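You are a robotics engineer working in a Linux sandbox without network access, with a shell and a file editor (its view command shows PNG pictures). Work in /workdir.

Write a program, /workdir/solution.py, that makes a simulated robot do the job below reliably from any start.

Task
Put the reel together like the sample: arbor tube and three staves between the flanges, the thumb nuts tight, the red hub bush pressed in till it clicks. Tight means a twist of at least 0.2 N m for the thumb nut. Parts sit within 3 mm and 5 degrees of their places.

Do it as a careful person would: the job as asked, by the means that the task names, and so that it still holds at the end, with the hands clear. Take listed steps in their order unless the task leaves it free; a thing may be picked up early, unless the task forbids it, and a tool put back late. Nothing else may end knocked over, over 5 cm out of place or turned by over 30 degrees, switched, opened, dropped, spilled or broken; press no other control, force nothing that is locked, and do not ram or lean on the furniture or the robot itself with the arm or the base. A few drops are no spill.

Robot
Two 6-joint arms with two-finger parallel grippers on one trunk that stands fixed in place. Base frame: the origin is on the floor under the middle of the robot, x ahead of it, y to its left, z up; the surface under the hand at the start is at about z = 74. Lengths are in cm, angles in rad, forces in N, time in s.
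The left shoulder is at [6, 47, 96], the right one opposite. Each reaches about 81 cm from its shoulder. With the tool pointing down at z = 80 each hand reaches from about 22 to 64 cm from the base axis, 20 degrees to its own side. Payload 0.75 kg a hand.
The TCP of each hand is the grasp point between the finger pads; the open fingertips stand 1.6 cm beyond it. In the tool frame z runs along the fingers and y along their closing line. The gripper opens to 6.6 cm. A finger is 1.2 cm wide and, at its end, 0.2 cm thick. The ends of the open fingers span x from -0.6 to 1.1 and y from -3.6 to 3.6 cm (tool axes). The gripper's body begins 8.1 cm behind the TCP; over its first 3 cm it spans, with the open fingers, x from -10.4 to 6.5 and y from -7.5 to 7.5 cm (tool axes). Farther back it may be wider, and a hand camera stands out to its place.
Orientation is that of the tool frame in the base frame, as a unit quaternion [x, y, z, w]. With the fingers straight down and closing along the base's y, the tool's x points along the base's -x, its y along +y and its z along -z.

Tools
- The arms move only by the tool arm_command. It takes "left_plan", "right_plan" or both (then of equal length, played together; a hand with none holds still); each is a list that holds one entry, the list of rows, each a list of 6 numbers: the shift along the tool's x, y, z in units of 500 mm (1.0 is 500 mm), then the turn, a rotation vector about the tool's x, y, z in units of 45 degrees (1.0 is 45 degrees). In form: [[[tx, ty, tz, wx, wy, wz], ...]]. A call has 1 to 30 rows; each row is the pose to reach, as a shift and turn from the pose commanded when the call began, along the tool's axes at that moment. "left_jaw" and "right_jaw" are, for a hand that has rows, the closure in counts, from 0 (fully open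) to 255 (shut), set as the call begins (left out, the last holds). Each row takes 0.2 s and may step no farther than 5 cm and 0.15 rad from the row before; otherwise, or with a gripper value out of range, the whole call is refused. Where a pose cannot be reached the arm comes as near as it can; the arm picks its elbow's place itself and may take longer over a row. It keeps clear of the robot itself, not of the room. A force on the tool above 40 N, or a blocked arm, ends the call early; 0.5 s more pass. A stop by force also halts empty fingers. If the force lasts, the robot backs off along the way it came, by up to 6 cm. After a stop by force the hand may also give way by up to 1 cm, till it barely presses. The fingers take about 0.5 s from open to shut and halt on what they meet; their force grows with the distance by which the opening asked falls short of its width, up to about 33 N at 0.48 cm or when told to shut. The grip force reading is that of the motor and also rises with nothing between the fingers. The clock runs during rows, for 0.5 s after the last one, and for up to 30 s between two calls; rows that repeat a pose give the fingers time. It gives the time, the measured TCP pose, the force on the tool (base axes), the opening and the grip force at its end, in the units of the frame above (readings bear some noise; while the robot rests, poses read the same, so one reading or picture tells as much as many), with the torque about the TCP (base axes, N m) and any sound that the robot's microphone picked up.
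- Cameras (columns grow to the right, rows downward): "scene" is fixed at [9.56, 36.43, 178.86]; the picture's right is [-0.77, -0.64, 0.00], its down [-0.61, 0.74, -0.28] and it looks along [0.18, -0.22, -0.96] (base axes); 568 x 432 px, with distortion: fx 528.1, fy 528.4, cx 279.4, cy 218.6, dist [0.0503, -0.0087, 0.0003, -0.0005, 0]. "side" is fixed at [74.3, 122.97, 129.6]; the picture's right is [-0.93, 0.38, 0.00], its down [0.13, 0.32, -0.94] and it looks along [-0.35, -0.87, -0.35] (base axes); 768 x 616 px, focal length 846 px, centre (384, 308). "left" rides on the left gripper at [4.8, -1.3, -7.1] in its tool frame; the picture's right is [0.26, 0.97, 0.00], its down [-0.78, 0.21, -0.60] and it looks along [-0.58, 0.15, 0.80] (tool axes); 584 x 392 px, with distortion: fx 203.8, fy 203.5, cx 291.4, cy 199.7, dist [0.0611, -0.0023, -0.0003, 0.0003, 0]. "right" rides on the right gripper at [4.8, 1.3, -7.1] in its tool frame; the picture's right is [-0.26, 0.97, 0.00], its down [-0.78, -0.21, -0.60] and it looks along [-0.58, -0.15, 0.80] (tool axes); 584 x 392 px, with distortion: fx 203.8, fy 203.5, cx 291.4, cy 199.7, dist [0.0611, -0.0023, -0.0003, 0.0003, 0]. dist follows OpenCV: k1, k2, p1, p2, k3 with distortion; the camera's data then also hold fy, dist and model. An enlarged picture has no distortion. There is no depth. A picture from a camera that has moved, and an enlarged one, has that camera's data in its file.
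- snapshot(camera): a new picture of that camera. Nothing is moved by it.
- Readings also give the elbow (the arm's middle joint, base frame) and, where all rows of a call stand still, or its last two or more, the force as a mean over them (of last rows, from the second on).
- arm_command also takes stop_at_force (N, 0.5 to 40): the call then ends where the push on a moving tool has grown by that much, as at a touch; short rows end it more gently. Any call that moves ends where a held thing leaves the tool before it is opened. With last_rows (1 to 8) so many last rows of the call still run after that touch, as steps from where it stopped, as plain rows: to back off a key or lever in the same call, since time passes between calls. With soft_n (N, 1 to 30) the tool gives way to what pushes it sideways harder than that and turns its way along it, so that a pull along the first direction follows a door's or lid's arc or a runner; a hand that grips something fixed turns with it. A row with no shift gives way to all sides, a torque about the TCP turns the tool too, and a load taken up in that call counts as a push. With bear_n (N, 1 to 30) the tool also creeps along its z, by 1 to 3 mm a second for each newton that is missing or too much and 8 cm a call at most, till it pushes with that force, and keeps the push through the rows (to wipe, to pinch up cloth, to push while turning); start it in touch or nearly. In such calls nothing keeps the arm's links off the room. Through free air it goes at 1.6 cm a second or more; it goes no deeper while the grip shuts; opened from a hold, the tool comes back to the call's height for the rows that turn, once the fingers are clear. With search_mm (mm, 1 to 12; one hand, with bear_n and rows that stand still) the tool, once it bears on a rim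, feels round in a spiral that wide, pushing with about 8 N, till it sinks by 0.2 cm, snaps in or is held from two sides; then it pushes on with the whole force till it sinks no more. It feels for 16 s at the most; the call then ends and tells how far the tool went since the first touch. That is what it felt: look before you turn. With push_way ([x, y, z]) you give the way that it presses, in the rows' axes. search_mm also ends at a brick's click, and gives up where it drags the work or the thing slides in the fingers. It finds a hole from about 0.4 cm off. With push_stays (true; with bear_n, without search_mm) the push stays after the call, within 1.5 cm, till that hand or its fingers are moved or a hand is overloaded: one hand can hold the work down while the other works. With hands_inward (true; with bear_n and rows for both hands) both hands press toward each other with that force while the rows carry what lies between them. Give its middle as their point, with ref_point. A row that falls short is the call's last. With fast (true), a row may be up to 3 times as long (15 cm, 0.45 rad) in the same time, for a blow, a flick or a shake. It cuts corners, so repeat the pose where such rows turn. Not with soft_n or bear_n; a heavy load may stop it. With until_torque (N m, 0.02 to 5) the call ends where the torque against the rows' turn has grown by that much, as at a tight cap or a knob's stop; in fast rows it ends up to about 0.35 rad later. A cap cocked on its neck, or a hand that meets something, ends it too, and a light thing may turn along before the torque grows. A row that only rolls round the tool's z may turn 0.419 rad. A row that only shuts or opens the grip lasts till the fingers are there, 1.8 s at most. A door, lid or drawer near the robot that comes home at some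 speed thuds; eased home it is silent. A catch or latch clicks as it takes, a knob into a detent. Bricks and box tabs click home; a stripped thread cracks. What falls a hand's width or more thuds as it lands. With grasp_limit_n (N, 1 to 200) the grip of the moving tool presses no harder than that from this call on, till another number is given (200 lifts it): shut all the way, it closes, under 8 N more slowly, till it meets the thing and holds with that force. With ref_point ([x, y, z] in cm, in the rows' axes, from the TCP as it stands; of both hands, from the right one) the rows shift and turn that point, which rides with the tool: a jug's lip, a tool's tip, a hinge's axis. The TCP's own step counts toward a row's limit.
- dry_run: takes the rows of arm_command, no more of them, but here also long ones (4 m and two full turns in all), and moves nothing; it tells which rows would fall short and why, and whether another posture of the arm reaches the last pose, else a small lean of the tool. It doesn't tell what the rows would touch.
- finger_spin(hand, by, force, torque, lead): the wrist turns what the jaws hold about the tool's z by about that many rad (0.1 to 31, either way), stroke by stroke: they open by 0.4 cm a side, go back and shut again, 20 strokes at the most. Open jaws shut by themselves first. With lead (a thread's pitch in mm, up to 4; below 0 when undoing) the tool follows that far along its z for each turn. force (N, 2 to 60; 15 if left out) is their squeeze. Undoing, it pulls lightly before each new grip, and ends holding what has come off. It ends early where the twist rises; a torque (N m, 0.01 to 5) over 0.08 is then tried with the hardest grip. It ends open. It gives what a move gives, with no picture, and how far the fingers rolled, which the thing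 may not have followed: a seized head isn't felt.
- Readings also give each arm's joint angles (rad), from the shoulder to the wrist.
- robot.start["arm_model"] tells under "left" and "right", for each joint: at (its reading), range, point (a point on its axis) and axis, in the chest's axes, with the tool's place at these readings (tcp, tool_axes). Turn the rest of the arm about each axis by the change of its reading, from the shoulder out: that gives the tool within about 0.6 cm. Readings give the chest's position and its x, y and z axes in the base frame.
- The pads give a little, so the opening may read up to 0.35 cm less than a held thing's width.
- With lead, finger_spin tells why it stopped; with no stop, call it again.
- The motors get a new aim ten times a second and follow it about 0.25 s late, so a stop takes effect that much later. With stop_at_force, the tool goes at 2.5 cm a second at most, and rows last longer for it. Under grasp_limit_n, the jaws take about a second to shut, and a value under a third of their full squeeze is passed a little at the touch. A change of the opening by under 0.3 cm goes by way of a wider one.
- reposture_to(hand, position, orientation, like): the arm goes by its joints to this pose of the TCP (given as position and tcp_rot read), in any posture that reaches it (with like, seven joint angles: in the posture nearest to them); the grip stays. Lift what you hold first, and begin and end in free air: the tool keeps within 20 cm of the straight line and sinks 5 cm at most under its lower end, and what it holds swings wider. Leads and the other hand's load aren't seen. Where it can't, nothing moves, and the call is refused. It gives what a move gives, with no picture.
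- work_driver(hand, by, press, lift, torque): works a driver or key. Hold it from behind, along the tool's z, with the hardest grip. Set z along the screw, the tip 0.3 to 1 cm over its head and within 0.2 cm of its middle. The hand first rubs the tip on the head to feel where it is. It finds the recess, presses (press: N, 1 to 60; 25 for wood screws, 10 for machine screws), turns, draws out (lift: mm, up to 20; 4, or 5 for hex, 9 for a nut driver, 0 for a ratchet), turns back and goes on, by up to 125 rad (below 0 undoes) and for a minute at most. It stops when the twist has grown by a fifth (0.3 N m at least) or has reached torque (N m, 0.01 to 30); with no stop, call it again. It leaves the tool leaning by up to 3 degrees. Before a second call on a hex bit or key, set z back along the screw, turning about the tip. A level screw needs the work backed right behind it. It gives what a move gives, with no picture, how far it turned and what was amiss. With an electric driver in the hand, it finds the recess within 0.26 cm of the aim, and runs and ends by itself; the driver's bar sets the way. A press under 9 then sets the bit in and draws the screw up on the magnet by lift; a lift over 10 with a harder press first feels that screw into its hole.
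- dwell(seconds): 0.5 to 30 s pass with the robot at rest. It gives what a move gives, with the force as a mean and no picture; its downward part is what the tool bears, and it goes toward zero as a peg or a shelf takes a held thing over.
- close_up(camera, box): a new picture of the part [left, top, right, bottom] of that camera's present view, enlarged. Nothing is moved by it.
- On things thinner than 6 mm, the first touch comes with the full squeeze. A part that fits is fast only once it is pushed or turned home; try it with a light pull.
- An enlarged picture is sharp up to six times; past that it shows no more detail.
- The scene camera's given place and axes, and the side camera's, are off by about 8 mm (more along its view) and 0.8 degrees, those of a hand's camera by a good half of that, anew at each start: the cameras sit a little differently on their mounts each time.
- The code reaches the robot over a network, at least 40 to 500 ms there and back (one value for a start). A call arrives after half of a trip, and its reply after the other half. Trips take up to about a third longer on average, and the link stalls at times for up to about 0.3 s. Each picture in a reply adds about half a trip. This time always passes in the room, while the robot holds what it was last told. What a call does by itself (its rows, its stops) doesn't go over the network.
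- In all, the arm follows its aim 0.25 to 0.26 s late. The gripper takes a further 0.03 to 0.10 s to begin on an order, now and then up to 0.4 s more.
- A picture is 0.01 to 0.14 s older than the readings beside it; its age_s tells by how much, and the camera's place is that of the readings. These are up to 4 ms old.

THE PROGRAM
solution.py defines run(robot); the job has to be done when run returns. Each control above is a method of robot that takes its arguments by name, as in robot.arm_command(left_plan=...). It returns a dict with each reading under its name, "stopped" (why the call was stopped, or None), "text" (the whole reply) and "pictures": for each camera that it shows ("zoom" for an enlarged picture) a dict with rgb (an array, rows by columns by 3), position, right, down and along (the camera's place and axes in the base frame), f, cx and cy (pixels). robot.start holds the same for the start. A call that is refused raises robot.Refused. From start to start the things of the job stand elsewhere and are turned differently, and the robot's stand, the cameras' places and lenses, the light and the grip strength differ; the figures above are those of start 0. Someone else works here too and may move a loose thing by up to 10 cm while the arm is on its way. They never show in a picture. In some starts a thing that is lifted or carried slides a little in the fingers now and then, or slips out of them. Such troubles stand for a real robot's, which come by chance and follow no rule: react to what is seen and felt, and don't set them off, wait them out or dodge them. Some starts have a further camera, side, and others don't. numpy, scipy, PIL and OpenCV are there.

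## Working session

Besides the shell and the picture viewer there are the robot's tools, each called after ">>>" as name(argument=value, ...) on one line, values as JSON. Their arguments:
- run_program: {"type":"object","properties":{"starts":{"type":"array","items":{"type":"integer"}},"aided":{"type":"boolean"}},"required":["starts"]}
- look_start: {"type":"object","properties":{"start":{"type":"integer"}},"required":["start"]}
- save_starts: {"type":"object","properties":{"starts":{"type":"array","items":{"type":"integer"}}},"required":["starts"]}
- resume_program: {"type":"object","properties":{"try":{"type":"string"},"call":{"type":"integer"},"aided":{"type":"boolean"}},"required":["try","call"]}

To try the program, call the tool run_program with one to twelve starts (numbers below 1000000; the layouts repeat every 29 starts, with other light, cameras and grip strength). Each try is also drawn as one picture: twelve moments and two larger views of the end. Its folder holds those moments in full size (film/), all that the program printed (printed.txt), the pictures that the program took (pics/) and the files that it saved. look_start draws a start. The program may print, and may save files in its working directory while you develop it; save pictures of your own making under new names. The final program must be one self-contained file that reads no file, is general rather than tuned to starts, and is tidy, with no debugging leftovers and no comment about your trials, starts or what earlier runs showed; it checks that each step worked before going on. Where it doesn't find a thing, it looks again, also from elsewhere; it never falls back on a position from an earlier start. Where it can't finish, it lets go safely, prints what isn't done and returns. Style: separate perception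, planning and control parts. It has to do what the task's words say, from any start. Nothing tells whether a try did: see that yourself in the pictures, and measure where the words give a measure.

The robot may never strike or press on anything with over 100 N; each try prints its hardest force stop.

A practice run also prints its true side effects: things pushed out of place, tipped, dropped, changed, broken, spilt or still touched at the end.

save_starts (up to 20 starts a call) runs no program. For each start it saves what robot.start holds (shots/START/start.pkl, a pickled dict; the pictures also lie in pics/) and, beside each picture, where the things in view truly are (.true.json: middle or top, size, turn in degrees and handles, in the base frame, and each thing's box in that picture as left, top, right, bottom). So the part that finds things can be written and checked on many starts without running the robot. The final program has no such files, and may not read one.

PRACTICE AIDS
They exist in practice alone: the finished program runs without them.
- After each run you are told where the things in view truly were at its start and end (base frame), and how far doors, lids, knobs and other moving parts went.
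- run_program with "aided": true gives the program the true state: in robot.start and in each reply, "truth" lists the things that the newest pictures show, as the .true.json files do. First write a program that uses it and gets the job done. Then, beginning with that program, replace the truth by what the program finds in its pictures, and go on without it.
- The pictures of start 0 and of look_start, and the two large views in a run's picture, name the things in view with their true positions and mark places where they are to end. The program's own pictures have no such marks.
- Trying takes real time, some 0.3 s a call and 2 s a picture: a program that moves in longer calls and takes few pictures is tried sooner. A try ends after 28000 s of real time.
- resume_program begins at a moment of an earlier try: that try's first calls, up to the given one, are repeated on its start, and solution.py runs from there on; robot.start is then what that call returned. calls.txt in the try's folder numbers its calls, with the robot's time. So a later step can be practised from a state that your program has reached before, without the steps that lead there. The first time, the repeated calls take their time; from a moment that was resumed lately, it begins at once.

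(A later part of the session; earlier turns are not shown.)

>>> run_program(starts=[324,325,326,327,328,329,330,331,332,333,334,335])

```text
start 324: the program ran to its end; ended at 1429 s after 679 calls; force stops 0; side effects: none; picture: runs/056_start324/film.png
truly, at the start (base frame, cm): lower reel flange middle [53.8, 2.6, 78.6], turned -92.0 degrees; arbor tube middle [53.8, -19.6, 77.6], turned 179.0 degrees; upper reel flange middle [60.2, 26.7, 75.3], turned -78.0 degrees; barrel stave middle [65.4, -16.5, 77.0], turned 35.0 degrees; barrel stave middle [53.7, -27.0, 77.0], turned -82.0 degrees; barrel stave middle [67.0, -31.9, 77.0], turned -114.0 degrees; hub bush middle [42.8, 18.3, 75.2], turned -91.0 degrees; thumb nut middle [42.1, -23.1, 75.2], turned -94.0 degrees; thumb nut middle [35.9, -23.4, 75.2], turned 68.0 degrees; thumb nut middle [55.1, -40.1, 75.2], turned 1.0 degrees
truly, at the end (base frame, cm): lower reel flange middle [42.2, -8.9, 78.6], turned -102.0 degrees; arbor tube middle [42.2, -8.9, 78.0], turned -163.0 degrees; upper reel flange middle [42.2, -8.9, 82.1], turned -102.0 degrees; barrel stave middle [40.8, -4.5, 77.9], turned 108.0 degrees; barrel stave middle [46.6, -9.8, 77.9], turned -13.0 degrees; barrel stave middle [39.1, -12.3, 77.9], turned -133.0 degrees; hub bush middle [42.2, -8.9, 83.3], turned -134.0 degrees; thumb nut middle [40.6, -4.1, 83.0], turned -163.0 degrees; thumb nut middle [38.8, -12.6, 83.0], turned -25.0 degrees; thumb nut middle [47.1, -9.9, 83.0], turned -8.0 degrees
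The reel is put together.

start 325: the program ran to its end; ended at 1473 s after 658 calls; force stops 0; side effects: none; picture: runs/056_start325/film.png
truly, at the start (base frame, cm): lower reel flange middle [51.2, -1.5, 78.6], turned -77.0 degrees; arbor tube middle [40.1, -22.9, 77.6], turned -80.0 degrees; upper reel flange middle [48.1, 28.0, 75.3], turned -42.0 degrees; barrel stave middle [62.9, -19.5, 77.0], turned -100.0 degrees; barrel stave middle [54.8, -25.6, 77.0], turned -86.0 degrees; barrel stave middle [57.9, -33.2, 77.0], turned -105.0 degrees; hub bush middle [31.2, 12.2, 75.2], turned -104.0 degrees; thumb nut middle [33.1, -30.5, 75.2], turned -75.0 degrees; thumb nut middle [42.0, -33.0, 75.2], turned -93.0 degrees; thumb nut middle [31.9, -35.7, 75.2], turned -124.0 degrees
truly, at the end (base frame, cm): lower reel flange middle [39.1, -9.5, 78.6], turned -102.0 degrees; arbor tube middle [39.1, -9.5, 78.0], turned -58.0 degrees; upper reel flange middle [39.1, -9.5, 82.1], turned -102.0 degrees; barrel stave middle [37.7, -5.1, 77.9], turned 109.0 degrees; barrel stave middle [43.6, -10.5, 77.9], turned -11.0 degrees; barrel stave middle [36.1, -12.9, 77.9], turned -131.0 degrees; hub bush middle [39.1, -9.5, 83.3], turned -71.0 degrees; thumb nut middle [37.5, -4.8, 83.0], turned -87.0 degrees; thumb nut middle [44.0, -10.5, 83.0], turned -105.0 degrees; thumb nut middle [35.8, -13.2, 83.0], turned -164.0 degrees
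Trouble: a move stopped in row 16 (right hand): the held thing left the tool; the commanded pose is now the measured one
The reel is put together.

start 326: the program ran to its end; ended at 1399 s after 675 calls; force stops 0; side effects: none; picture: runs/056_start326/film.png
truly, at the start (base frame, cm): lower reel flange middle [51.2, 3.5, 78.6], turned -78.0 degrees; arbor tube middle [37.7, -16.1, 77.6], turned -65.0 degrees; upper reel flange middle [54.5, 32.7, 75.3], turned -79.0 degrees; barrel stave middle [48.0, -16.7, 77.0], turned -68.0 degrees; barrel stave middle [59.5, -25.6, 77.0], turned -85.0 degrees; barrel stave middle [45.5, -37.2, 77.0], turned -114.0 degrees; hub bush middle [33.2, 6.3, 75.2], turned -68.0 degrees; thumb nut middle [38.0, -24.6, 75.2], turned -118.0 degrees; thumb nut middle [38.8, -29.5, 75.2], turned -177.0 degrees; thumb nut middle [43.6, -27.5, 75.2], turned -85.0 degrees
truly, at the end (base frame, cm): lower reel flange middle [33.2, -11.8, 78.6], turned -102.0 degrees; arbor tube middle [33.1, -11.9, 78.0], turned -46.0 degrees; upper reel flange middle [33.1, -11.8, 82.1], turned -103.0 degrees; barrel stave middle [37.7, -12.8, 77.9], turned -12.0 degrees; barrel stave middle [31.7, -7.4, 77.9], turned 108.0 degrees; barrel stave middle [30.1, -15.2, 77.9], turned -133.0 degrees; hub bush middle [33.1, -11.8, 83.3], turned -61.0 degrees; thumb nut middle [29.8, -15.5, 83.0], turned 157.0 degrees; thumb nut middle [38.1, -12.9, 83.0], turned 170.0 degrees; thumb nut middle [31.6, -7.1, 83.0], turned -75.0 degrees
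The reel is put together.

start 327: the program ran to its end; ended at 1388 s after 651 calls; force stops 0; side effects: none; picture: runs/056_start327/film.png
truly, at the start (base frame, cm): lower reel flange middle [49.4, -2.5, 78.6], turned -90.0 degrees; arbor tube middle [31.4, -16.5, 77.6], turned 106.0 degrees; upper reel flange middle [46.4, 28.6, 75.3], turned -48.0 degrees; barrel stave middle [44.9, -21.3, 77.0], turned -108.0 degrees; barrel stave middle [60.1, -18.5, 77.0], turned -86.0 degrees; barrel stave middle [57.9, -37.8, 77.0], turned 123.0 degrees; hub bush middle [32.0, 1.1, 75.2], turned -102.0 degrees; thumb nut middle [44.3, -30.7, 75.2], turned -4.0 degrees; thumb nut middle [36.7, -31.3, 75.2], turned -70.0 degrees; thumb nut middle [38.3, -37.0, 75.2], turned 19.0 degrees
truly, at the end (base frame, cm): lower reel flange middle [41.5, -10.2, 78.6], turned -91.0 degrees; arbor tube middle [41.5, -10.2, 78.0], turned 105.0 degrees; upper reel flange middle [41.6, -10.3, 82.1], turned 28.0 degrees; barrel stave middle [39.3, -6.3, 77.9], turned 118.0 degrees; barrel stave middle [46.2, -10.3, 77.9], turned -1.0 degrees; barrel stave middle [39.1, -14.2, 77.9], turned -120.0 degrees; hub bush middle [41.6, -10.3, 83.3], turned -74.0 degrees; thumb nut middle [39.1, -5.9, 83.0], turned -11.0 degrees; thumb nut middle [46.5, -10.4, 83.0], turned -82.0 degrees; thumb nut middle [38.9, -14.5, 83.0], turned -43.0 degrees
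The reel is put together.

start 328: the program ran to its end; ended at 1372 s after 687 calls; force stops 0; side effects: none; picture: runs/056_start328/film.png
truly, at the start (base frame, cm): lower reel flange middle [52.1, -6.6, 78.6], turned -108.0 degrees; arbor tube middle [34.1, -15.2, 77.6], turned -112.0 degrees; upper reel flange middle [49.8, 22.1, 75.3], turned -107.0 degrees; barrel stave middle [59.7, -27.5, 77.0], turned -88.0 degrees; barrel stave middle [59.5, -35.1, 77.0], turned -84.0 degrees; barrel stave middle [51.7, -50.3, 77.0], turned -12.0 degrees; hub bush middle [34.3, 3.1, 75.2], turned -117.0 degrees; thumb nut middle [37.3, -29.0, 75.2], turned -85.0 degrees; thumb nut middle [44.0, -30.2, 75.2], turned -73.0 degrees; thumb nut middle [39.6, -46.4, 75.2], turned -103.0 degrees
truly, at the end (base frame, cm): lower reel flange middle [37.4, -13.6, 78.6], turned -139.0 degrees; arbor tube middle [37.4, -13.6, 78.0], turned -131.0 degrees; upper reel flange middle [37.4, -13.6, 82.1], turned 101.0 degrees; barrel stave middle [39.0, -9.2, 77.9], turned 71.0 degrees; barrel stave middle [32.9, -14.5, 77.9], turned -170.0 degrees; barrel stave middle [40.4, -17.1, 77.9], turned -49.0 degrees; hub bush middle [37.4, -13.6, 83.3], turned -152.0 degrees; thumb nut middle [32.5, -14.5, 83.0], turned -25.0 degrees; thumb nut middle [39.0, -8.9, 83.0], turned -93.0 degrees; thumb nut middle [40.7, -17.4, 83.0], turned -126.0 degrees
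Trouble: the thumb nut is not where it was
The reel is put together.

start 329: the program ran to its end; ended at 1244 s after 616 calls; force stops 0; side effects: none; picture: runs/056_start329/film.png
truly, at the start (base frame, cm): lower reel flange middle [53.3, -4.1, 78.6], turned -159.0 degrees; arbor tube middle [40.0, -25.5, 77.6], turned -87.0 degrees; upper reel flange middle [51.8, 27.0, 75.3], turned -48.0 degrees; barrel stave middle [49.7, -22.9, 77.0], turned -108.0 degrees; barrel stave middle [65.6, -28.3, 77.0], turned -137.0 degrees; barrel stave middle [57.9, -42.0, 77.0], turned -120.0 degrees; hub bush middle [31.5, 14.4, 75.2], turned -103.0 degrees; thumb nut middle [42.7, -33.6, 75.2], turned -97.0 degrees; thumb nut middle [34.5, -26.3, 75.2], turned -100.0 degrees; thumb nut middle [41.9, -40.1, 75.2], turned -55.0 degrees
truly, at the end (base frame, cm): lower reel flange middle [36.5, -10.9, 78.6], turned -151.0 degrees; arbor tube middle [36.5, -10.9, 78.0], turned -73.0 degrees; upper reel flange middle [36.5, -10.9, 82.1], turned -31.0 degrees; barrel stave middle [38.7, -14.8, 77.9], turned -62.0 degrees; barrel stave middle [31.9, -10.7, 77.9], turned 178.0 degrees; barrel stave middle [38.9, -6.9, 77.9], turned 59.0 degrees; hub bush middle [36.5, -10.9, 83.3], turned -79.0 degrees; thumb nut middle [38.9, -15.3, 83.0], turned -129.0 degrees; thumb nut middle [39.1, -6.6, 83.0], turned -136.0 degrees; thumb nut middle [31.5, -10.7, 83.0], turned -87.0 degrees
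Trouble: the hub bush is not where it was
The reel is put together.

start 330: the program ran to its end; ended at 1151 s after 601 calls; force stops 0; side effects: none; picture: runs/056_start330/film.png
truly, at the start (base frame, cm): lower reel flange middle [38.4, -5.1, 78.6], turned -96.0 degrees; arbor tube middle [27.3, -22.3, 77.6], turned -100.0 degrees; upper reel flange middle [37.4, 26.3, 75.3], turned -101.0 degrees; barrel stave middle [40.9, -20.9, 77.0], turned -103.0 degrees; barrel stave middle [54.4, -18.5, 77.0], turned 23.0 degrees; barrel stave middle [48.4, -34.2, 77.0], turned 45.0 degrees; hub bush middle [24.0, 10.9, 75.2], turned -95.0 degrees; thumb nut middle [23.7, -27.6, 75.2], turned -113.0 degrees; thumb nut middle [27.3, -35.2, 75.2], turned -91.0 degrees; thumb nut middle [33.4, -31.4, 75.2], turned -104.0 degrees
truly, at the end (base frame, cm): lower reel flange middle [38.1, -6.4, 78.6], turned -94.0 degrees; arbor tube middle [38.1, -6.5, 78.1], turned -88.0 degrees; upper reel flange middle [38.2, -6.4, 82.1], turned -94.0 degrees; barrel stave middle [42.6, -6.8, 77.9], turned -4.0 degrees; barrel stave middle [35.4, -10.2, 77.9], turned -124.0 degrees; barrel stave middle [36.0, -2.4, 77.9], turned 117.0 degrees; hub bush middle [38.2, -6.4, 83.3], turned 8.0 degrees; thumb nut middle [35.3, -10.6, 83.0], turned -91.0 degrees; thumb nut middle [35.9, -2.0, 83.0], turned -96.0 degrees; thumb nut middle [43.1, -6.8, 83.0], turned 151.0 degrees
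The reel is put together.

start 331: the program ran to its end; ended at 1690 s after 860 calls; force stops 0; side effects: none; picture: runs/056_start331/film.png
truly, at the start (base frame, cm): lower reel flange middle [52.0, -0.6, 78.6], turned -94.0 degrees; arbor tube middle [37.0, -18.7, 77.6], turned -57.0 degrees; upper reel flange middle [50.8, 28.8, 75.3], turned -54.0 degrees; barrel stave middle [48.0, -16.7, 77.0], turned 97.0 degrees; barrel stave middle [62.6, -15.4, 77.0], turned -82.0 degrees; barrel stave middle [57.9, -33.4, 77.0], turned 112.0 degrees; hub bush middle [33.8, 21.4, 75.2], turned -75.0 degrees; thumb nut middle [44.3, -26.8, 75.2], turned -91.0 degrees; thumb nut middle [33.7, -27.6, 75.2], turned -97.0 degrees; thumb nut middle [41.2, -32.4, 75.2], turned -105.0 degrees
truly, at the end (base frame, cm): lower reel flange middle [38.6, -6.0, 78.6], turned -122.0 degrees; arbor tube middle [38.6, -6.1, 78.1], turned -59.0 degrees; upper reel flange middle [38.7, -6.0, 82.1], turned -122.0 degrees; barrel stave middle [38.8, -1.4, 77.9], turned 88.0 degrees; barrel stave middle [42.6, -8.4, 77.9], turned -32.0 degrees; barrel stave middle [34.6, -8.1, 77.9], turned -152.0 degrees; hub bush middle [38.7, -6.0, 83.3], turned -77.0 degrees; thumb nut middle [38.8, -1.0, 83.0], turned -120.0 degrees; thumb nut middle [42.8, -8.7, 83.0], turned -122.0 degrees; thumb nut middle [34.2, -8.3, 83.0], turned -96.0 degrees
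Trouble: the hub bush does not go in
Trouble: the hub bush does not go in
The reel is put together.

start 332: the program ran to its end; ended at 1404 s after 655 calls; force stops 0; side effects: none; picture: runs/056_start332/film.png
truly, at the start (base frame, cm): lower reel flange middle [54.7, -8.0, 78.6], turned -72.0 degrees; arbor tube middle [33.7, -23.2, 77.6], turned -123.0 degrees; upper reel flange middle [53.3, 18.8, 75.3], turned -80.0 degrees; barrel stave middle [48.3, -25.7, 77.0], turned 69.0 degrees; barrel stave middle [55.5, -33.9, 77.0], turned -93.0 degrees; barrel stave middle [42.1, -50.1, 77.0], turned -33.0 degrees; hub bush middle [33.5, -2.3, 75.2], turned -73.0 degrees; thumb nut middle [37.9, -29.8, 75.2], turned -97.0 degrees; thumb nut middle [40.8, -38.9, 75.2], turned -97.0 degrees; thumb nut middle [31.1, -44.0, 75.2], turned -112.0 degrees
truly, at the end (base frame, cm): lower reel flange middle [38.7, -11.4, 78.6], turned -53.0 degrees; arbor tube middle [38.7, -11.4, 78.0], turned -115.0 degrees; upper reel flange middle [38.7, -11.4, 82.1], turned -53.0 degrees; barrel stave middle [34.5, -9.6, 77.9], turned 157.0 degrees; barrel stave middle [42.3, -8.6, 77.9], turned 38.0 degrees; barrel stave middle [39.3, -16.0, 77.9], turned -83.0 degrees; hub bush middle [38.7, -11.4, 83.3], turned -112.0 degrees; thumb nut middle [42.7, -8.4, 83.0], turned -130.0 degrees; thumb nut middle [39.3, -16.4, 83.0], turned -119.0 degrees; thumb nut middle [34.1, -9.5, 83.0], turned -108.0 degrees
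Trouble: a move stopped in row 6 (right hand): the held thing left the tool; the commanded pose is now the measured one
The reel is put together.

start 333: the program ran to its end; ended at 1526 s after 727 calls; force stops 0; side effects: none; picture: runs/056_start333/film.png
truly, at the start (base frame, cm): lower reel flange middle [51.6, 16.9, 78.6], turned -86.0 degrees; arbor tube middle [38.6, -4.2, 77.6], turned -95.0 degrees; upper reel flange middle [47.5, 40.9, 75.3], turned -84.0 degrees; barrel stave middle [54.8, -3.8, 77.0], turned -63.0 degrees; barrel stave middle [49.8, -17.1, 77.0], turned -78.0 degrees; barrel stave middle [59.5, -11.1, 77.0], turned -93.0 degrees; hub bush middle [35.1, 22.2, 75.2], turned -115.0 degrees; thumb nut middle [44.0, -0.2, 75.2], turned -57.0 degrees; thumb nut middle [31.5, -11.1, 75.2], turned -72.0 degrees; thumb nut middle [50.7, -31.2, 75.2], turned 16.0 degrees
truly, at the end (base frame, cm): lower reel flange middle [35.7, -4.9, 78.6], turned -115.0 degrees; arbor tube middle [35.8, -5.0, 78.0], turned -87.0 degrees; upper reel flange middle [35.8, -4.9, 82.1], turned -115.0 degrees; barrel stave middle [35.3, -0.4, 77.9], turned 97.0 degrees; barrel stave middle [40.0, -6.8, 77.9], turned -25.0 degrees; barrel stave middle [32.0, -7.7, 77.9], turned -144.0 degrees; hub bush middle [35.8, -4.9, 83.3], turned -126.0 degrees; thumb nut middle [40.2, -7.0, 83.0], turned -109.0 degrees; thumb nut middle [31.6, -7.8, 83.0], turned -158.0 degrees; thumb nut middle [35.3, 0.1, 83.0], turned 10.0 degrees
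Trouble: the thumb nut is not where it was
The reel is put together.

start 334: the program ran to its end; ended at 1430 s after 735 calls; force stops 0; side effects: none; picture: runs/056_start334/film.png
truly, at the start (base frame, cm): lower reel flange middle [44.7, 8.8, 78.6], turned -92.0 degrees; arbor tube middle [36.1, -9.2, 77.6], turned 65.0 degrees; upper reel flange middle [47.5, 36.3, 75.3], turned -59.0 degrees; barrel stave middle [50.3, -7.7, 77.0], turned -91.0 degrees; barrel stave middle [46.6, -20.2, 77.0], turned -80.0 degrees; barrel stave middle [59.1, -22.4, 77.0], turned -45.0 degrees; hub bush middle [29.8, 23.7, 75.2], turned -92.0 degrees; thumb nut middle [29.7, -13.5, 75.2], turned -80.0 degrees; thumb nut middle [35.5, -21.6, 75.2], turned -91.0 degrees; thumb nut middle [45.3, -35.9, 75.2], turned -52.0 degrees
truly, at the end (base frame, cm): lower reel flange middle [32.8, -4.5, 78.6], turned -106.0 degrees; arbor tube middle [32.7, -4.4, 78.0], turned 78.0 degrees; upper reel flange middle [32.8, -4.5, 82.1], turned -107.0 degrees; barrel stave middle [31.7, -0.1, 77.9], turned 103.0 degrees; barrel stave middle [37.1, -5.8, 77.9], turned -17.0 degrees; barrel stave middle [29.4, -7.6, 77.9], turned -136.0 degrees; hub bush middle [32.8, -4.5, 83.3], turned -108.0 degrees; thumb nut middle [37.5, -5.9, 83.0], turned -154.0 degrees; thumb nut middle [31.6, 0.3, 83.0], turned -118.0 degrees; thumb nut middle [29.1, -8.0, 83.0], turned -57.0 degrees
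Trouble: a move stopped in row 9 (right hand): the held thing left the tool; the commanded pose is now the measured one
Trouble: a move stopped in row 10 (right hand): the held thing left the tool; the commanded pose is now the measured one
Trouble: a move stopped in row 10 (right hand): the held thing left the tool; the commanded pose is now the measured one
The reel is put together.

start 335: the program ran to its end; ended at 1427 s after 754 calls; force stops 0; side effects: none; picture: runs/056_start335/film.png
truly, at the start (base frame, cm): lower reel flange middle [52.2, 0.3, 78.6], turned -104.0 degrees; arbor tube middle [34.6, -10.9, 77.6], turned 108.0 degrees; upper reel flange middle [56.5, 29.4, 75.3], turned -62.0 degrees; barrel stave middle [62.4, -17.9, 77.0], turned -74.0 degrees; barrel stave middle [54.1, -25.6, 77.0], turned -99.0 degrees; barrel stave middle [49.1, -38.3, 77.0], turned -71.0 degrees; hub bush middle [32.6, 17.8, 75.2], turned -103.0 degrees; thumb nut middle [42.9, -19.5, 75.2], turned -93.0 degrees; thumb nut middle [38.2, -25.4, 75.2], turned -59.0 degrees; thumb nut middle [31.0, -35.9, 75.2], turned -36.0 degrees
truly, at the end (base frame, cm): lower reel flange middle [38.3, -6.6, 78.6], turned -118.0 degrees; arbor tube middle [38.3, -6.6, 78.0], turned 111.0 degrees; upper reel flange middle [38.3, -6.6, 82.1], turned -118.0 degrees; barrel stave middle [38.1, -2.0, 77.9], turned 93.0 degrees; barrel stave middle [34.4, -9.0, 77.9], turned -148.0 degrees; barrel stave middle [42.3, -8.8, 77.9], turned -28.0 degrees; hub bush middle [38.3, -6.6, 83.3], turned -85.0 degrees; thumb nut middle [42.7, -8.9, 83.0], turned -176.0 degrees; thumb nut middle [38.1, -1.6, 83.0], turned -75.0 degrees; thumb nut middle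 [34.0, -9.2, 83.0], turned -40.0 degrees
Trouble: the stave is not where it was
The reel is put together.
```

```bash
cd /workdir && ls runs/056_start331 && cat runs/056_start331/printed.txt && wc -l runs/056_start331/calls.txt && grep -n -i "click\|thud\|crack" runs/056_start331/calls.txt | head -20; tail -n 5 runs/056_start331/calls.txt
```

```text
calls.txt
film
film.png
pics
printed.txt
solution.py
Trouble: the hub bush does not go in
Trouble: the hub bush does not go in
The reel is put together.
860 runs/056_start331/calls.txt
856 1676.1 s arm_command
857 1681.1 s arm_command
858 1684.6 s arm_command
859 1684.8 s close_up
860 1690.4 s arm_command
```

View /workdir/runs/056_start331/film.png

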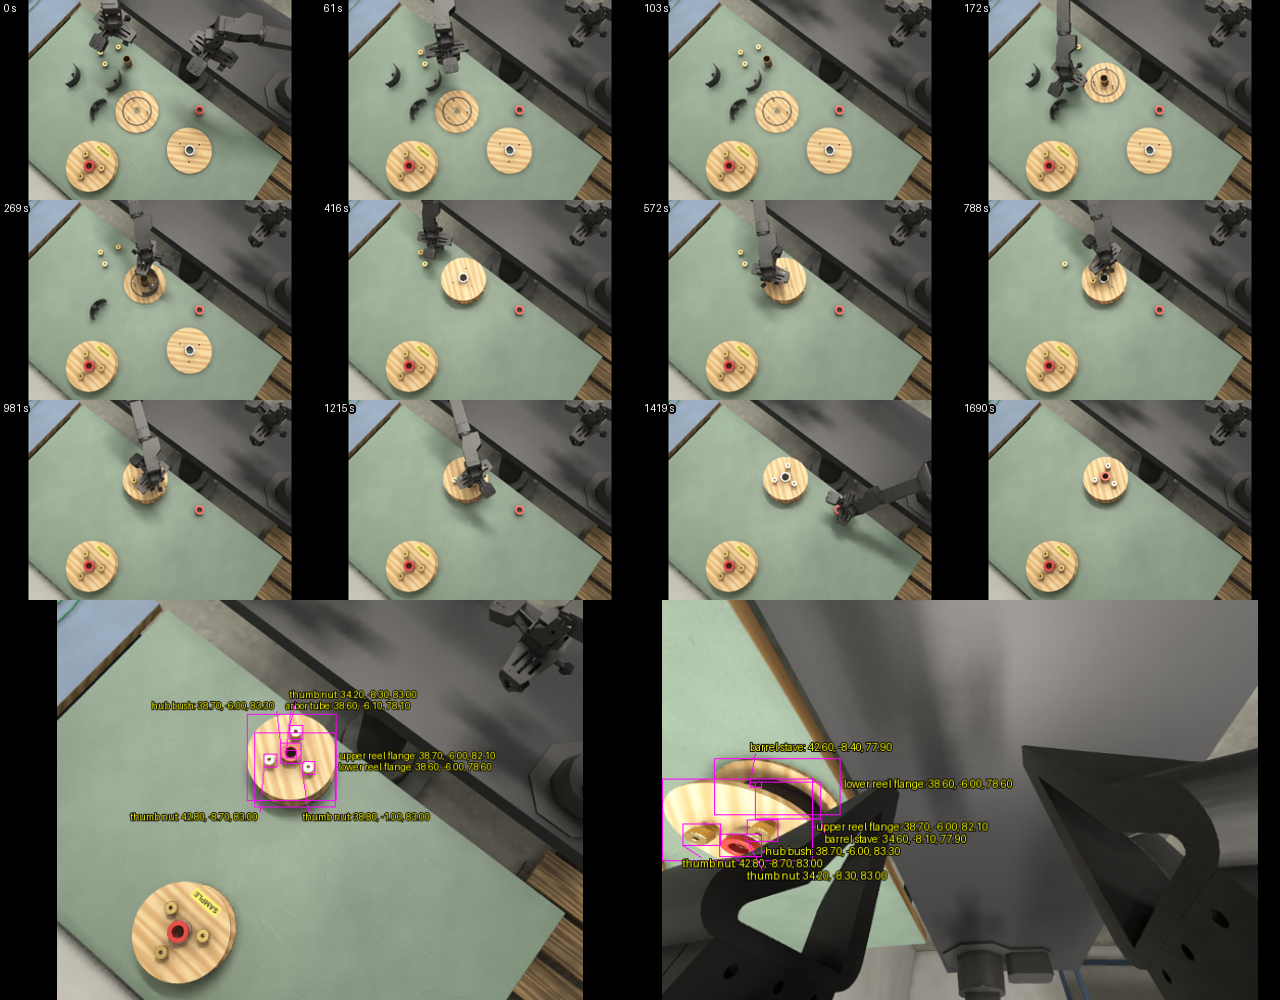

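```bash
cd /workdir && sed -n 1660,2304p solution.py
```

```text
    return tool_pose(reel[:3, 3] - 17 * heading(toward) + 15 * UP, toward + 0.2, 0.25)


def lookouts(linkage):
    """Tool poses from which the hand's camera looks straight down on the table."""
    inward = -math.copysign(1, linkage.shoulder[1])
    return [tool_pose(linkage.shoulder + distance * heading(inward * angle) + height * UP, inward * angle, 0.6)
            for distance, angle, height in ((46, 0.9, -2), (42, 0.3, 4), (62, 0.6, 4))]


# ======================================================================
# Control: one arm
# ======================================================================

CLEAR_HEIGHT = TABLE + 13


class Arm:
    """Moves one arm in spite of sag and friction.

    A joint only moves once its command leads it by half the width of its friction band, so the
    commands run that much ahead and return to the middle of the band when a move is over.
    """

    BAND = np.array([6.0, 14.0, 7.0, 3.0, 5.5, 5.0]) / 1000
    SAG = np.array([0, 2.8, 2.5, 0, 0, 0]) / 1000
    GIVE = np.array([0, 5.0, 4.5, 12.0, 12.0, 0]) / 1000

    def __init__(self, robot, side):
        start = robot.start
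        self.robot, self.side = robot, side
        chest = pose(start["chest position"], squared_up(np.array(start["chest axes"]).T))
        self.nominal, self.linkage = (Linkage(start["arm_model"][side], chest) for _ in range(2))
        self.held, self.sounds, self.in_step = None, "", False
        self.trim = np.zeros((2, 6))
        self.take(start)
        self.command = self.rest_command()

    def reading(self, name):
        return self.reply[f"{self.side}_{name}"]

    @property
    def tool(self):
        return self.linkage.forward(self.joints)

    @property
    def opening(self):
        return self.reading("grip_width")

    @property
    def twist(self):
        return self.reading("wrist_torque")[2]

    def take(self, reply):
        self.reply = reply
        self.sounds += str(reply.get("heard", ""))
        self.joints = np.array(self.reading("joint angles"))[JOINTS]
        self.refine(pose(self.reading("position"), Rotation.from_quat(self.reading("tcp_rot")).as_matrix()))

    def refine(self, read):
        """Corrects the coarse joint readings so that they account for a read pose."""
        now, jacobian = self.nominal.jacobian(self.joints)
        scale = np.array([1, 1, 1, 20, 20, 20.0]) / 0.012
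        weighted = jacobian * scale[:, None]
        self.read = read
        self.joints = self.joints + np.linalg.solve(weighted.T @ weighted + np.eye(6) / 0.003 ** 2,
                                                    weighted.T @ (gap(read, now) * scale))

    def lag(self, joints, sense=0.0, push=0.0):
        """Reading less command for joints that move in the given sense (-1 to 1)."""
        own, carried = self.nominal.burden(joints)
        load = self.held.shape.weight if self.held else 0.0
        return (own * self.SAG + carried * (load - push) * self.GIVE - sense * self.BAND
                + (1 - sense) / 2 * self.trim[0] + (1 + sense) / 2 * self.trim[1])

    def rest_command(self, push=0.0):
        """The command that keeps the tool where it is, bearing down with a force."""
        return self.nominal.forward(self.joints - self.lag(self.joints, push=push))

    def send(self, commands, opening=None, **options):
        """Plays tool poses as rows; returns False where a limit on the torque ended them."""
        if opening is not None:
            options[f"{self.side}_jaw"] = int(np.clip(round(255 * (1 - opening / FULL_OPENING)), 0, 255))
        for first in range(0, len(commands), 30):
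            batch = commands[first:first + 30]
            steps = [inv(self.command) @ command for command in batch]
            rows = [np.r_[step[:3, 3] / 50, rotvec(step) * 4 / math.pi].tolist() for step in steps]
            self.take(self.robot.arm_command(**{f"{self.side}_plan": [rows]}, **options))
            self.command = batch[-1]
            stop = self.reply["stopped"]
            if stop:
                self.command, self.in_step = self.read, False
                if "torque grew" in stop:
                    return False
                raise Trouble(f"a move {stop}")
            if self.held and self.opening < 0.15:
                raise Trouble(f"the {self.held.shape.name} has slipped out")
        return True

    def synchronise(self):
        """Rows count from the commanded pose, so an absolute move makes that pose known."""
        goal = self.rest_command()
        with contextlib.suppress(self.robot.Refused):
            self.take(self.robot.reposture_to(hand=self.side, position=goal[:3, 3].tolist(),
                                              orientation=Rotation.from_matrix(goal[:3, :3]).as_quat().tolist(),
                                              like=self.reading("joint angles")))
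            self.in_step = not self.reply["stopped"]
            self.command = goal if self.in_step else self.read

    def follow(self, path, free=True, **options):
        """Moves through joint readings, one a row.  A move that ends in free air trims the bands' edges."""
        if not self.in_step:
            self.synchronise()
        previous, sense, commands = self.joints, np.zeros(6), []
        for joints in path:
            sense = np.clip(sense + (joints - previous) / 0.001, -1, 1)
            commands.append(joints - self.lag(joints, sense))
            previous = joints
        commands += [commands[-1], previous - self.lag(previous)]
        poses = [self.command]
        for command in map(self.nominal.forward, commands):
            step = gap(command, poses[-1])
            count = int(max(norm(step[:3]) / 4.8, norm(step[3:]) / 0.145)) + 1
            poses += [between(poses[-1], command, (k + 1) / count) for k in range(count)]
        self.send(poses[1:], **options)
        if free:
            miss = self.joints - previous
            self.in_step &= np.abs(miss).max() < 0.03
            self.trim += 0.25 * np.array([sense == -1, sense == 1]) * np.clip(miss, -0.01, 0.01)
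            self.trim = np.clip(self.trim, -0.012, 0.012)

    def straight(self, seed, goal, step):
        """Joint readings along a straight line, eased at both ends."""
        start, path = self.linkage.forward(seed), [seed]
        for share in eased(gap(goal, start), step):
            path.append(self.linkage.inverse(self.linkage.drawn_in(between(start, goal, share)), path[-1]))
        return path[1:]

    def glide(self, goal, step=2.0, **options):
        self.follow(self.straight(self.joints, goal, step), **options)

    def miss(self, goal, point):
        """How far a point that rides with the tool is from where it would be at the goal."""
        return apply(goal, point) - apply(self.tool, point)

    def home_in(self, goal, tolerance, point=PINCH, tries=6):
        """Repeats small corrections till a point on the tool is within a level distance of its goal."""
        for _ in range(tries):
            miss, turn = self.miss(goal, point), norm(gap(goal, self.tool)[3:])
            if norm(miss[:2]) < tolerance and abs(miss[2]) < max(0.15, tolerance) and turn < 0.014:
                break
            self.glide(goal, 1.0)

    def lifted_clear(self, tool):
        """The pose, raised till the hand and what it holds are above everything on the table."""
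        points = np.r_[hand_points(0), apply(self.held.grip, self.held.shape.hull)] if self.held else hand_points(0)
        return self.linkage.drawn_in(raised(tool, max(CLEAR_HEIGHT - apply(tool, points)[:, 2].min(), 0)))

    def travel(self, goal, **options):
        """Goes up, swings across and comes down on a pose."""
        path = self.straight(self.joints, self.lifted_clear(self.tool), 2.5)
        first, last = path[-1], self.linkage.inverse(self.lifted_clear(goal))
        stages = [self.linkage.forward(first + (last - first) * share) for share in np.linspace(0, 1, 9)]
        extent = sum(np.abs(gap(after, before)) for before, after in zip(stages, stages[1:]))
        for share in eased(extent, 2.8):
            joints = first + (last - first) * share
            path.append(self.linkage.inverse(self.lifted_clear(self.linkage.forward(joints)), joints))
        self.follow(path + self.straight(path[-1], goal, 2.0), **options)

    def set_opening(self, opening):
        self.send([self.command] * 3, opening)

    def roll(self, angle, step=0.4, **options):
        """Turns the last joint alone; tells whether it went all the way."""
        count = int(abs(angle) / step) + 1
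        return self.send([self.command @ upright(0, 0, 0, angle * k / count) for k in range(count + 1)], **options)

    def press(self, force):
        """Bears down on what the tool touches."""
        if not self.in_step:
            self.synchronise()
        goal = self.rest_command(force)
        count = int(norm(gap(goal, self.command)[:3]) / 0.6) + 1
        self.send([between(self.command, goal, (k + 1) / count) for k in range(count)] + [goal])

    def park(self):
        """Folds the arm in over the robot's own stand, out of the scene camera's way."""
        inward = -math.copysign(1.7, self.linkage.shoulder[1])
        goal = tool_pose(self.linkage.shoulder + 25 * heading(inward) + 2 * UP, inward)
        if norm(gap(goal, self.tool)) > 2:
            self.travel(goal)


def eased(extent, step):
    """Shares of a move, one for each row, that start and end gently."""
    count = int(max(norm(extent[:3]) / step, norm(extent[3:]) / 0.09)) + 1
    shares = np.arange(1, count + 1) / count
    return shares ** 2 * (3 - 2 * shares)


# ======================================================================
# Control: the job
# ======================================================================

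STROKE = 2.7
# Twist read at the wrist for a tight nut: the 0.2 N m asked for, the wrist's own friction and a margin.
TIGHT = 0.35
# Tries in a row that may fail to bring the job any further.
PATIENCE = 9


def latched(sounds):
    """Tells whether a catch was heard to take, and not heard to let go again."""
    return max(sounds.rfind("snap"), sounds.rfind("click")) > sounds.rfind("pop")


class Job:
    """Puts the reel together, step by step."""

    def __init__(self, robot):
        self.robot = robot
        self.right, self.left = self.arms = [Arm(robot, side) for side in ("right", "left")]
        self.cameras = {arm: HandCamera(robot, arm) for arm in self.arms}
        self.scene, self.bench = Camera(robot, "scene"), Bench()
        self.calibrated = self.shaken = False
        self.watched_reel = None

    def arm_for(self, shape):
        return self.left if shape in (UPPER, BUSH) else self.right

    def other(self, arm):
        return self.left if arm is self.right else self.right

    def use(self, arm):
        """Parks every arm but the given one."""
        for other in self.arms:
            if other is not arm:
                other.park()

    def overviews(self):
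        """Yields cameras with pictures of the table: the scene camera, then each hand's from several places."""
        self.use(None)
        overview = self.scene.shoot()
        self.bench.find_table(overview)
        yield self.scene, overview
        for arm, camera in self.cameras.items():
            self.use(arm)
            for tool in lookouts(arm.linkage):
                arm.travel(tool, opening=FULL_OPENING)
                yield camera, camera.shoot()

    def locate_reel(self):
        """Returns the camera that has found the lower flange, and where."""
        for camera, overview in self.overviews():
            if self.bench.find_reel(camera, overview):
                return camera, self.bench.reel.pose
        raise Trouble("the lower flange is not to be seen")

    def take_stock(self):
        """Finds the reel and all parts that are not yet fast on it anew."""
        bench = self.bench
        bench.parts = bench.seated()
        seen = covered = False
        if bench.missing(UPPER) and not bench.missing(STAVE):
            self.use(self.right)
            seen = covered = bench.find_cover(self.watch_reel())
        for camera, overview in self.overviews():
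            if not covered and bench.find_reel(camera, overview):
                seen = True
                for part in bench.seated():
                    if not part.fast:
                        bench.search_seat(camera, part, part.seat)
            if seen and bench.find_parts(camera, overview):
                break
        bench.vacant.clear()
        if not seen:
            raise Trouble("the reel is not to be seen")

    def prepare(self):
        """Calibrates the arms and the cameras on the bare lower flange."""
        _, before = self.locate_reel()
        self.calibrate(self.left, 2.0)
        self.calibrate(self.right, 0.3)
        measured = self.bench.reel.pose
        camera, after = self.locate_reel()
        if camera is self.scene:
            if norm(gap(after, before)[:3]) > 0.6:
                raise Trouble("the lower flange has been moved")
            camera.offset += gap(measured, after)[:3]
        self.calibrated = True
        self.take_stock()

    def calibrate(self, arm, doubt):
        """Finds the errors of an arm and its camera; the flange may be off by about the doubt."""
        self.use(arm)
        camera, flange = self.cameras[arm], self.bench.reel.pose
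        camera.fixes, mount_known = [], False
        for tool in calibration_poses(arm.linkage, flange[:3, 3]):
            arm.travel(arm.linkage.drawn_in(tool))
            mount_known = mount_known or camera.calibrate_mount()
            if mount_known and camera.take_fix(self.bench.reel.pose):
                self.bench.move_reel(camera.calibrate_arm(flange, doubt))
        if len(camera.fixes) < 4:
            raise Trouble(f"the {arm.side} camera does not make out its fingers or the lower flange")

    def observe(self, arm, part, doubt=2.0):
        camera = self.cameras[arm]
        if part is self.bench.reel:
            self.bench.view_reel(camera.shoot(), doubt=doubt)
        else:
            self.bench.refresh(camera.shoot(), part, doubt)

    def grasp(self, arm, part, hold):
        """Closes the fingers on a part, after two looks at it on the way."""
        self.use(arm)
        arm.linkage.tried.append(part.pose @ hold.tool)
        top = apply(part.pose, part.shape.hull)[:, 2].max()
        hover = max(top - apply(part.pose @ hold.tool, PINCH)[2], 0.8) + 2.0
        arm.travel(raised(part.pose @ hold.tool, hover), opening=hold.opening)
        self.observe(arm, part)
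        arm.home_in(raised(part.pose @ hold.tool, hover - 0.7), (hold.opening - hold.width) / 7)
        arm.glide(part.pose @ hold.tool, 0.8)
        if norm(arm.miss(part.pose @ hold.tool, PINCH)) > 1.5:
            raise Trouble(f"the hand does not get to the {part.shape.name}")
        self.observe(arm, part, 0.7)
        arm.home_in(part.pose @ hold.tool, 0.08)
        arm.set_opening(0)
        if not -0.7 < arm.opening - hold.width < 0.3 or arm.opening < 0.15:
            raise Trouble(f"the fingers missed the {part.shape.name}")
        arm.linkage.tried.clear()

    def pick(self, arm, part, hold):
        self.grasp(arm, part, hold)
        grip = inv(arm.tool) @ part.pose
        part.grip = shifted(grip, [0, -apply(grip @ hold.tool, PINCH)[1], 0])
        part.hand, part.source, arm.held = arm, part.pose, part
        arm.glide(raised(arm.tool, 3), 1.0)

    def release(self, arm, play):
        """Takes the push off, opens the fingers a little and draws them up."""
        part, arm.held = arm.held, None
        if part:
            part.pose, part.grip = arm.tool @ part.grip, None
        arm.press(0)
        arm.set_opening(arm.opening + play)
        arm.glide(raised(arm.tool, 4.5), 0.8)

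    def put_down(self, part, place):
        """Sets a held part down in a pose and lets go."""
        arm = part.hand
        arm.travel(raised(place @ inv(part.grip), 2.0))
        view_grip(self.cameras[arm].shoot(), part, 0.3)
        arm.glide(raised(place @ inv(part.grip), -0.1), 0.4, free=False)
        self.release(arm, 1.4)
        part.pose = place

    def set_aside(self, part, reel_goal):
        """Moves a loose part to where it is handier; if it is hemmed in, moves a neighbour or the reel instead."""
        near = [other for other in self.bench.parts if other.loose and norm(other.centre - part.centre) < 14]
        for other in sorted(near, key=lambda other: norm(other.centre - part.centre)):
            user = self.arm_for(other.shape)
            for arm in (user, self.other(user)):
                plan = plan_move(self.bench, other, arm.linkage, user.linkage, reel_goal)
                if plan.hold:
                    self.pick(arm, other, plan.hold)
                    self.put_down(other, plan.place)
                    self.observe(arm, other)
                    return
        retreat = plan_retreat(self.bench, part)
        if retreat is not None:
            self.drag_reel(retreat)
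        raise Trouble(f"the {part.shape.name} cannot be reached")

    def drag_reel(self, goal):
        """Slides the reel over the table to a goal, or half the way there."""
        bench = self.bench
        for arm, share in itertools.product(self.arms, (1.0, 0.5)):
            shift = share * (goal[:3, 3] - bench.reel.pose[:3, 3]) * [1, 1, 0]
            cost, hold = plan_drag(arm.linkage, bench, shift)
            if cost < math.inf:
                self.grasp(arm, bench.reel, hold)
                grip = inv(arm.tool) @ bench.reel.pose
                arm.glide(shifted(arm.tool, shift), 0.7, free=False)
                bench.move_reel(arm.tool @ grip)
                self.release(arm, 1.6)
                bench.view_reel(self.cameras[arm].shoot(), doubt=3.0, twist=1.05)
                return
        raise Trouble("the reel cannot be reached")

    def bring_reel(self):
        """Draws the reel to where both arms can work on it."""
        linkages = (self.right.linkage, self.left.linkage)
        for _ in range(4):
            if work_margin(*linkages, self.bench.reel.pose) > 0 and self.bench.from_edge(self.bench.reel.centre) > 5.8:
                return
            goal, blockers = plan_work_spot(self.bench, *linkages)
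            for part in blockers:
                self.set_aside(part, goal)
            self.drag_reel(goal)
        raise Trouble("the reel did not come within reach")

    def fetch(self, shape):
        """Picks up a loose part in a hold that suits its seat; those close to the reel go first, before it grows."""
        bench, arm = self.bench, self.arm_for(shape)
        for _ in range(5):
            parts = sorted((part for part in bench.of_shape(shape) if part.loose),
                           key=lambda part: (min(bench.from_reel(part), 6), norm(part.centre - arm.linkage.shoulder)))
            if not parts:
                raise Trouble(f"no loose {shape.name} is to be seen")
            parts = [part for part in parts if bench.from_reel(part) < 2] or parts
            for part in parts:
                plan = plan_fitting(arm.linkage, bench, part, bench.reel.pose, bench.all_parts(part))
                if plan.hold and part.standing:
                    self.pick(arm, part, plan.hold)
                    return part
            self.set_aside(parts[0], bench.reel.pose)
        raise Trouble(f"there is no way to take the {shape.name} to the reel")

    def aim(self, part, seat, doubt=0.5, twist=0.0, slip=0.3):
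        """Looks at the reel and at a held part; returns the tool's pose that would put the part on a seat.

        The upper flange hides the rods from the hand that holds it, so the other hand watches it.
        """
        if part.shape is UPPER:
            view_grip(self.watch_reel(), part, slip)
            return self.watched_reel @ seat @ inv(part.grip)
        picture = self.cameras[part.hand].shoot()
        part.pose = part.hand.tool @ part.grip
        reel = self.bench.view_reel(picture, doubt, twist, [part])
        if part.shape is TUBE:
            # The rim of the socket looks much like the tube's lower end.
            cover_edges(picture, LOWER, reel)
        view_grip(picture, part, slip)
        return reel @ seat @ inv(part.grip)

    def watch_reel(self):
        """A picture of the whole reel, taken by the right hand from beside it."""
        arm, reel = self.right, self.bench.reel
        stance = watching_pose(arm.linkage, reel.pose)
        if norm(gap(stance, arm.tool)) > 3:
            arm.travel(stance, opening=FULL_OPENING)
        return self.cameras[arm].shoot(reel.centre + 5 * UP, 13)

    def choose_seat(self, part):
        """The free seat that a held part is easiest to bring to, turned to suit the hand."""
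        bench, arm = self.bench, part.hand
        loose = [other for other in bench.parts if other.loose]
        places = [bench.reel.pose @ seat for seat in bench.free_seats(part.shape)]
        cost, place = best_stance(arm.linkage, part.shape, places, inv(part.grip), 0.0, arm.opening, loose)
        if cost == math.inf:
            raise Trouble(f"the {part.shape.name} cannot be brought to its seat")
        return inv(bench.reel.pose) @ place

    def insert(self, part, seat):
        """Takes a held part to a seat and starts it there; returns the tool's pose for the part at home."""
        arm, entry = part.hand, ENTRY[part.shape]
        depth = 0.55 if part.shape is NUT else 0.8
        lower_end = part.shape.middle - seat[2, 2] * part.shape.middle
        arm.travel(raised(self.bench.reel.pose @ seat @ inv(part.grip), entry + 2.2))
        home = self.aim(part, seat, doubt=2.0, twist=0.1)
        arm.home_in(raised(home, entry + 0.8), 0.15, apply(part.grip, lower_end))
        for attempt in range(10):
            home = shifted(self.aim(part, seat), heading(2.4 * attempt) * 0.03 * max(attempt - 2, 0))
            arm.home_in(raised(home, entry + 0.35), 0.06, apply(part.grip, lower_end))
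            arm.glide(raised(home, entry - depth), 0.2, free=False)
            home = self.aim(part, seat)
            short = -arm.miss(home, apply(part.grip, lower_end))
            if short[2] < entry - 0.3 and norm(short[:2]) < 0.4 and tilt_of(arm.tool @ inv(home)) < max(
                    SEAT_LEEWAY[part.shape].turn / 2, 0.06):
                return home
            arm.glide(raised(arm.tool, 0.9), 0.3)
        raise Trouble(f"the {part.shape.name} does not go in")

    def set_in(self, part, seat):
        """Lowers a held part onto its seat, lets go and checks how it sits."""
        arm = part.hand
        arm.sounds = ""
        home = self.insert(part, seat)
        if part.shape is STAVE:
            arm.glide(raised(home, 1.2), 0.4, free=False)
            home = self.aim(part, seat, slip=0.08)
            arm.glide(raised(home, 0.6), 0.3, free=False)
        arm.glide(raised(home, -0.3), 0.3, free=False)
        self.release(arm, 0.9)
        self.inspect(part, seat)
        part.fast = part.shape is not BUSH or latched(arm.sounds)

    def inspect(self, part, seat, **doubts):
        """Checks from beside the reel that a part sits in its place."""
        self.use(self.right)
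        self.bench.check_seat(self.watch_reel(), part, seat, **doubts)
        if part not in self.bench.parts:
            raise Trouble(f"the {part.shape.name} is not on the reel")
        if part.seat is None:
            raise Misjudged(f"the {part.shape.name} sits askew")

    def centre_on(self, part, height, tolerance):
        """Brings the right hand's axis over a part on the reel, the fingertips a height over its seat."""
        arm = self.right
        reel = self.bench.view_reel(self.cameras[arm].shoot(), doubt=1.0)
        goal = tool_pose(apply(reel @ part.seat, UP * height), azimuth_of(arm.tool), held_at=TIPS)
        arm.home_in(goal, tolerance, TIPS)

    def start_nut(self, nut, seat):
        arm = self.right
        arm.glide(raised(self.insert(nut, seat), 0.65), 0.2, free=False)
        nut.seat, nut.grip, arm.held = seat, None, None
        self.run_down(nut, 4)

    def run_down(self, nut, least):
        """Spins a nut down its rod till the twist rises, bearing down on it so that the reel does not turn along."""
        arm, snug = self.right, False
        for stroke in range(11):
            arm.press(0)
            arm.set_opening(3.6)
            arm.roll(-STROKE - arm.joints[5])
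            self.centre_on(nut, 1.0, 0.16)
            self.grip_nut()
            arm.press(6)
            snug = not arm.roll(STROKE - arm.joints[5], 0.2, until_torque=0.08) and stroke >= least
            if snug:
                break
        self.release(arm, 0.9)
        if not snug:
            self.bench.parts.remove(nut)
            raise Trouble("the thumb nut does not run down")
        self.inspect(nut, nut.seat, doubt=4.0, twist=0.9)

    def tighten(self, nut):
        """Grips a nut deep in the fingers and turns it, bearing down so that the reel stays put."""
        arm, twists = self.right, []
        self.use(arm)
        toward = bearing(nut.centre - arm.linkage.shoulder)
        beside_hub = toward + wrap(bearing(nut.centre - self.bench.reel.centre) - toward, math.pi)
        arm.travel(tool_pose(apply(nut.pose, UP * 5.2), beside_hub + 0.35, held_at=TIPS), opening=3.6)
        for height in (3.8, 1.3, 0.4):
            self.centre_on(nut, height, 0.1)
        self.grip_nut()
        arm.press(8)
        while len(twists) < 9 and sum(twists[-2:]) < 2 * TIGHT + 0.08:
            arm.roll(0.12)
            twists.append(arm.twist)
        nut.fast = sum(sorted(twists)[-2:]) > 2 * TIGHT
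        if max(twists) < 0.2:
            self.run_down(nut, 0)
        else:
            self.release(arm, 1.1)
            self.bench.view_reel(self.cameras[arm].shoot(), doubt=3.0, twist=0.8)

    def grip_nut(self):
        self.right.set_opening(0)
        if not 1.95 < self.right.opening < 2.8:
            raise Trouble("the fingers missed the thumb nut")

    def press_home(self, bush):
        """Bears down on the bush with the fingertips, harder and harder, till it clicks."""
        arm = self.right
        self.use(arm)
        toward = bearing(bush.centre - arm.linkage.shoulder)
        arm.travel(tool_pose(apply(bush.pose, UP * 6.0), toward, held_at=TIPS), opening=3.1)
        self.centre_on(bush, 4.0, 0.08)
        arm.sounds = ""
        arm.glide(raised(arm.tool, -1.8), 0.3, free=False)
        for force in (8, 14, 20, 26):
            arm.press(force)
            if latched(arm.sounds):
                break
        self.release(arm, 0.0)
        self.inspect(bush, bush.seat)
        bush.fast = latched(arm.sounds)

    def fit(self, shape):
        """Takes a loose part to the reel and puts it on."""
        part = self.fetch(shape)
        if shape is UPPER:
            self.watched_reel = self.bench.view_reel(self.watch_reel(), twist=0.5)
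        put_on = self.start_nut if shape is NUT else self.set_in
        put_on(part, self.choose_seat(part))

    def open_steps(self):
        """What is still to be done, in order: a description, a method and its argument."""
        steps = []
        for shape in SEATS:
            steps += [(f"fit the {shape.name}", self.fit, shape)] * len(self.bench.free_seats(shape))
            for part in self.bench.seated(shape):
                if not part.fast:
                    steps.append((f"fasten the {shape.name}", self.fasten, part))
        return steps

    def fasten(self, part):
        """Makes a part fast that is already on its seat."""
        if part.shape is NUT:
            self.tighten(part)
        elif part.shape is BUSH:
            self.press_home(part)
        else:
            self.inspect(part, part.seat)
            part.fast = True

    def free_hands(self):
        """Puts back what a hand still holds and draws the fingers off the work."""
        for arm in self.arms:
            if arm.held and arm.opening > 0.15:
                self.put_down(arm.held, arm.held.source)
            elif arm.held or arm.tool[2, 3] < CLEAR_HEIGHT + 1:
                self.release(arm, 1.0)

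    def work(self):
        """Does the open steps in turn; after any trouble it frees the hands and takes stock."""
        in_vain, least = 0, math.inf
        while steps := self.open_steps():
            left = sum(1 + (action == self.fit) for _, action, _ in steps)
            in_vain, least = (0, left) if left < least else (in_vain + 1, least)
            if in_vain > PATIENCE:
                return
            try:
                if self.shaken:
                    self.free_hands()
                if not self.calibrated:
                    self.prepare()
                elif self.shaken:
                    self.take_stock()
                self.shaken = False
                self.bring_reel()
                _, action, subject = self.open_steps()[0]
                action(subject)
            except (Trouble, ValueError, self.robot.Refused) as trouble:
                print(f"Trouble: {trouble}")
                self.shaken = not isinstance(trouble, Misjudged)

    def finish(self):
        """Leaves the hands empty and clear, and tells what is not done."""
        for action in (self.free_hands, self.free_hands, self.right.park, self.left.park):
            with contextlib.suppress(Trouble, ValueError, self.robot.Refused):
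                action()
        undone = [description for description, _, _ in self.open_steps()]
        print(f"Not done: {', '.join(undone)}." if undone else "The reel is put together.")


def run(robot):
    job = Job(robot)
    try:
        job.work()
    finally:
        job.finish()
```

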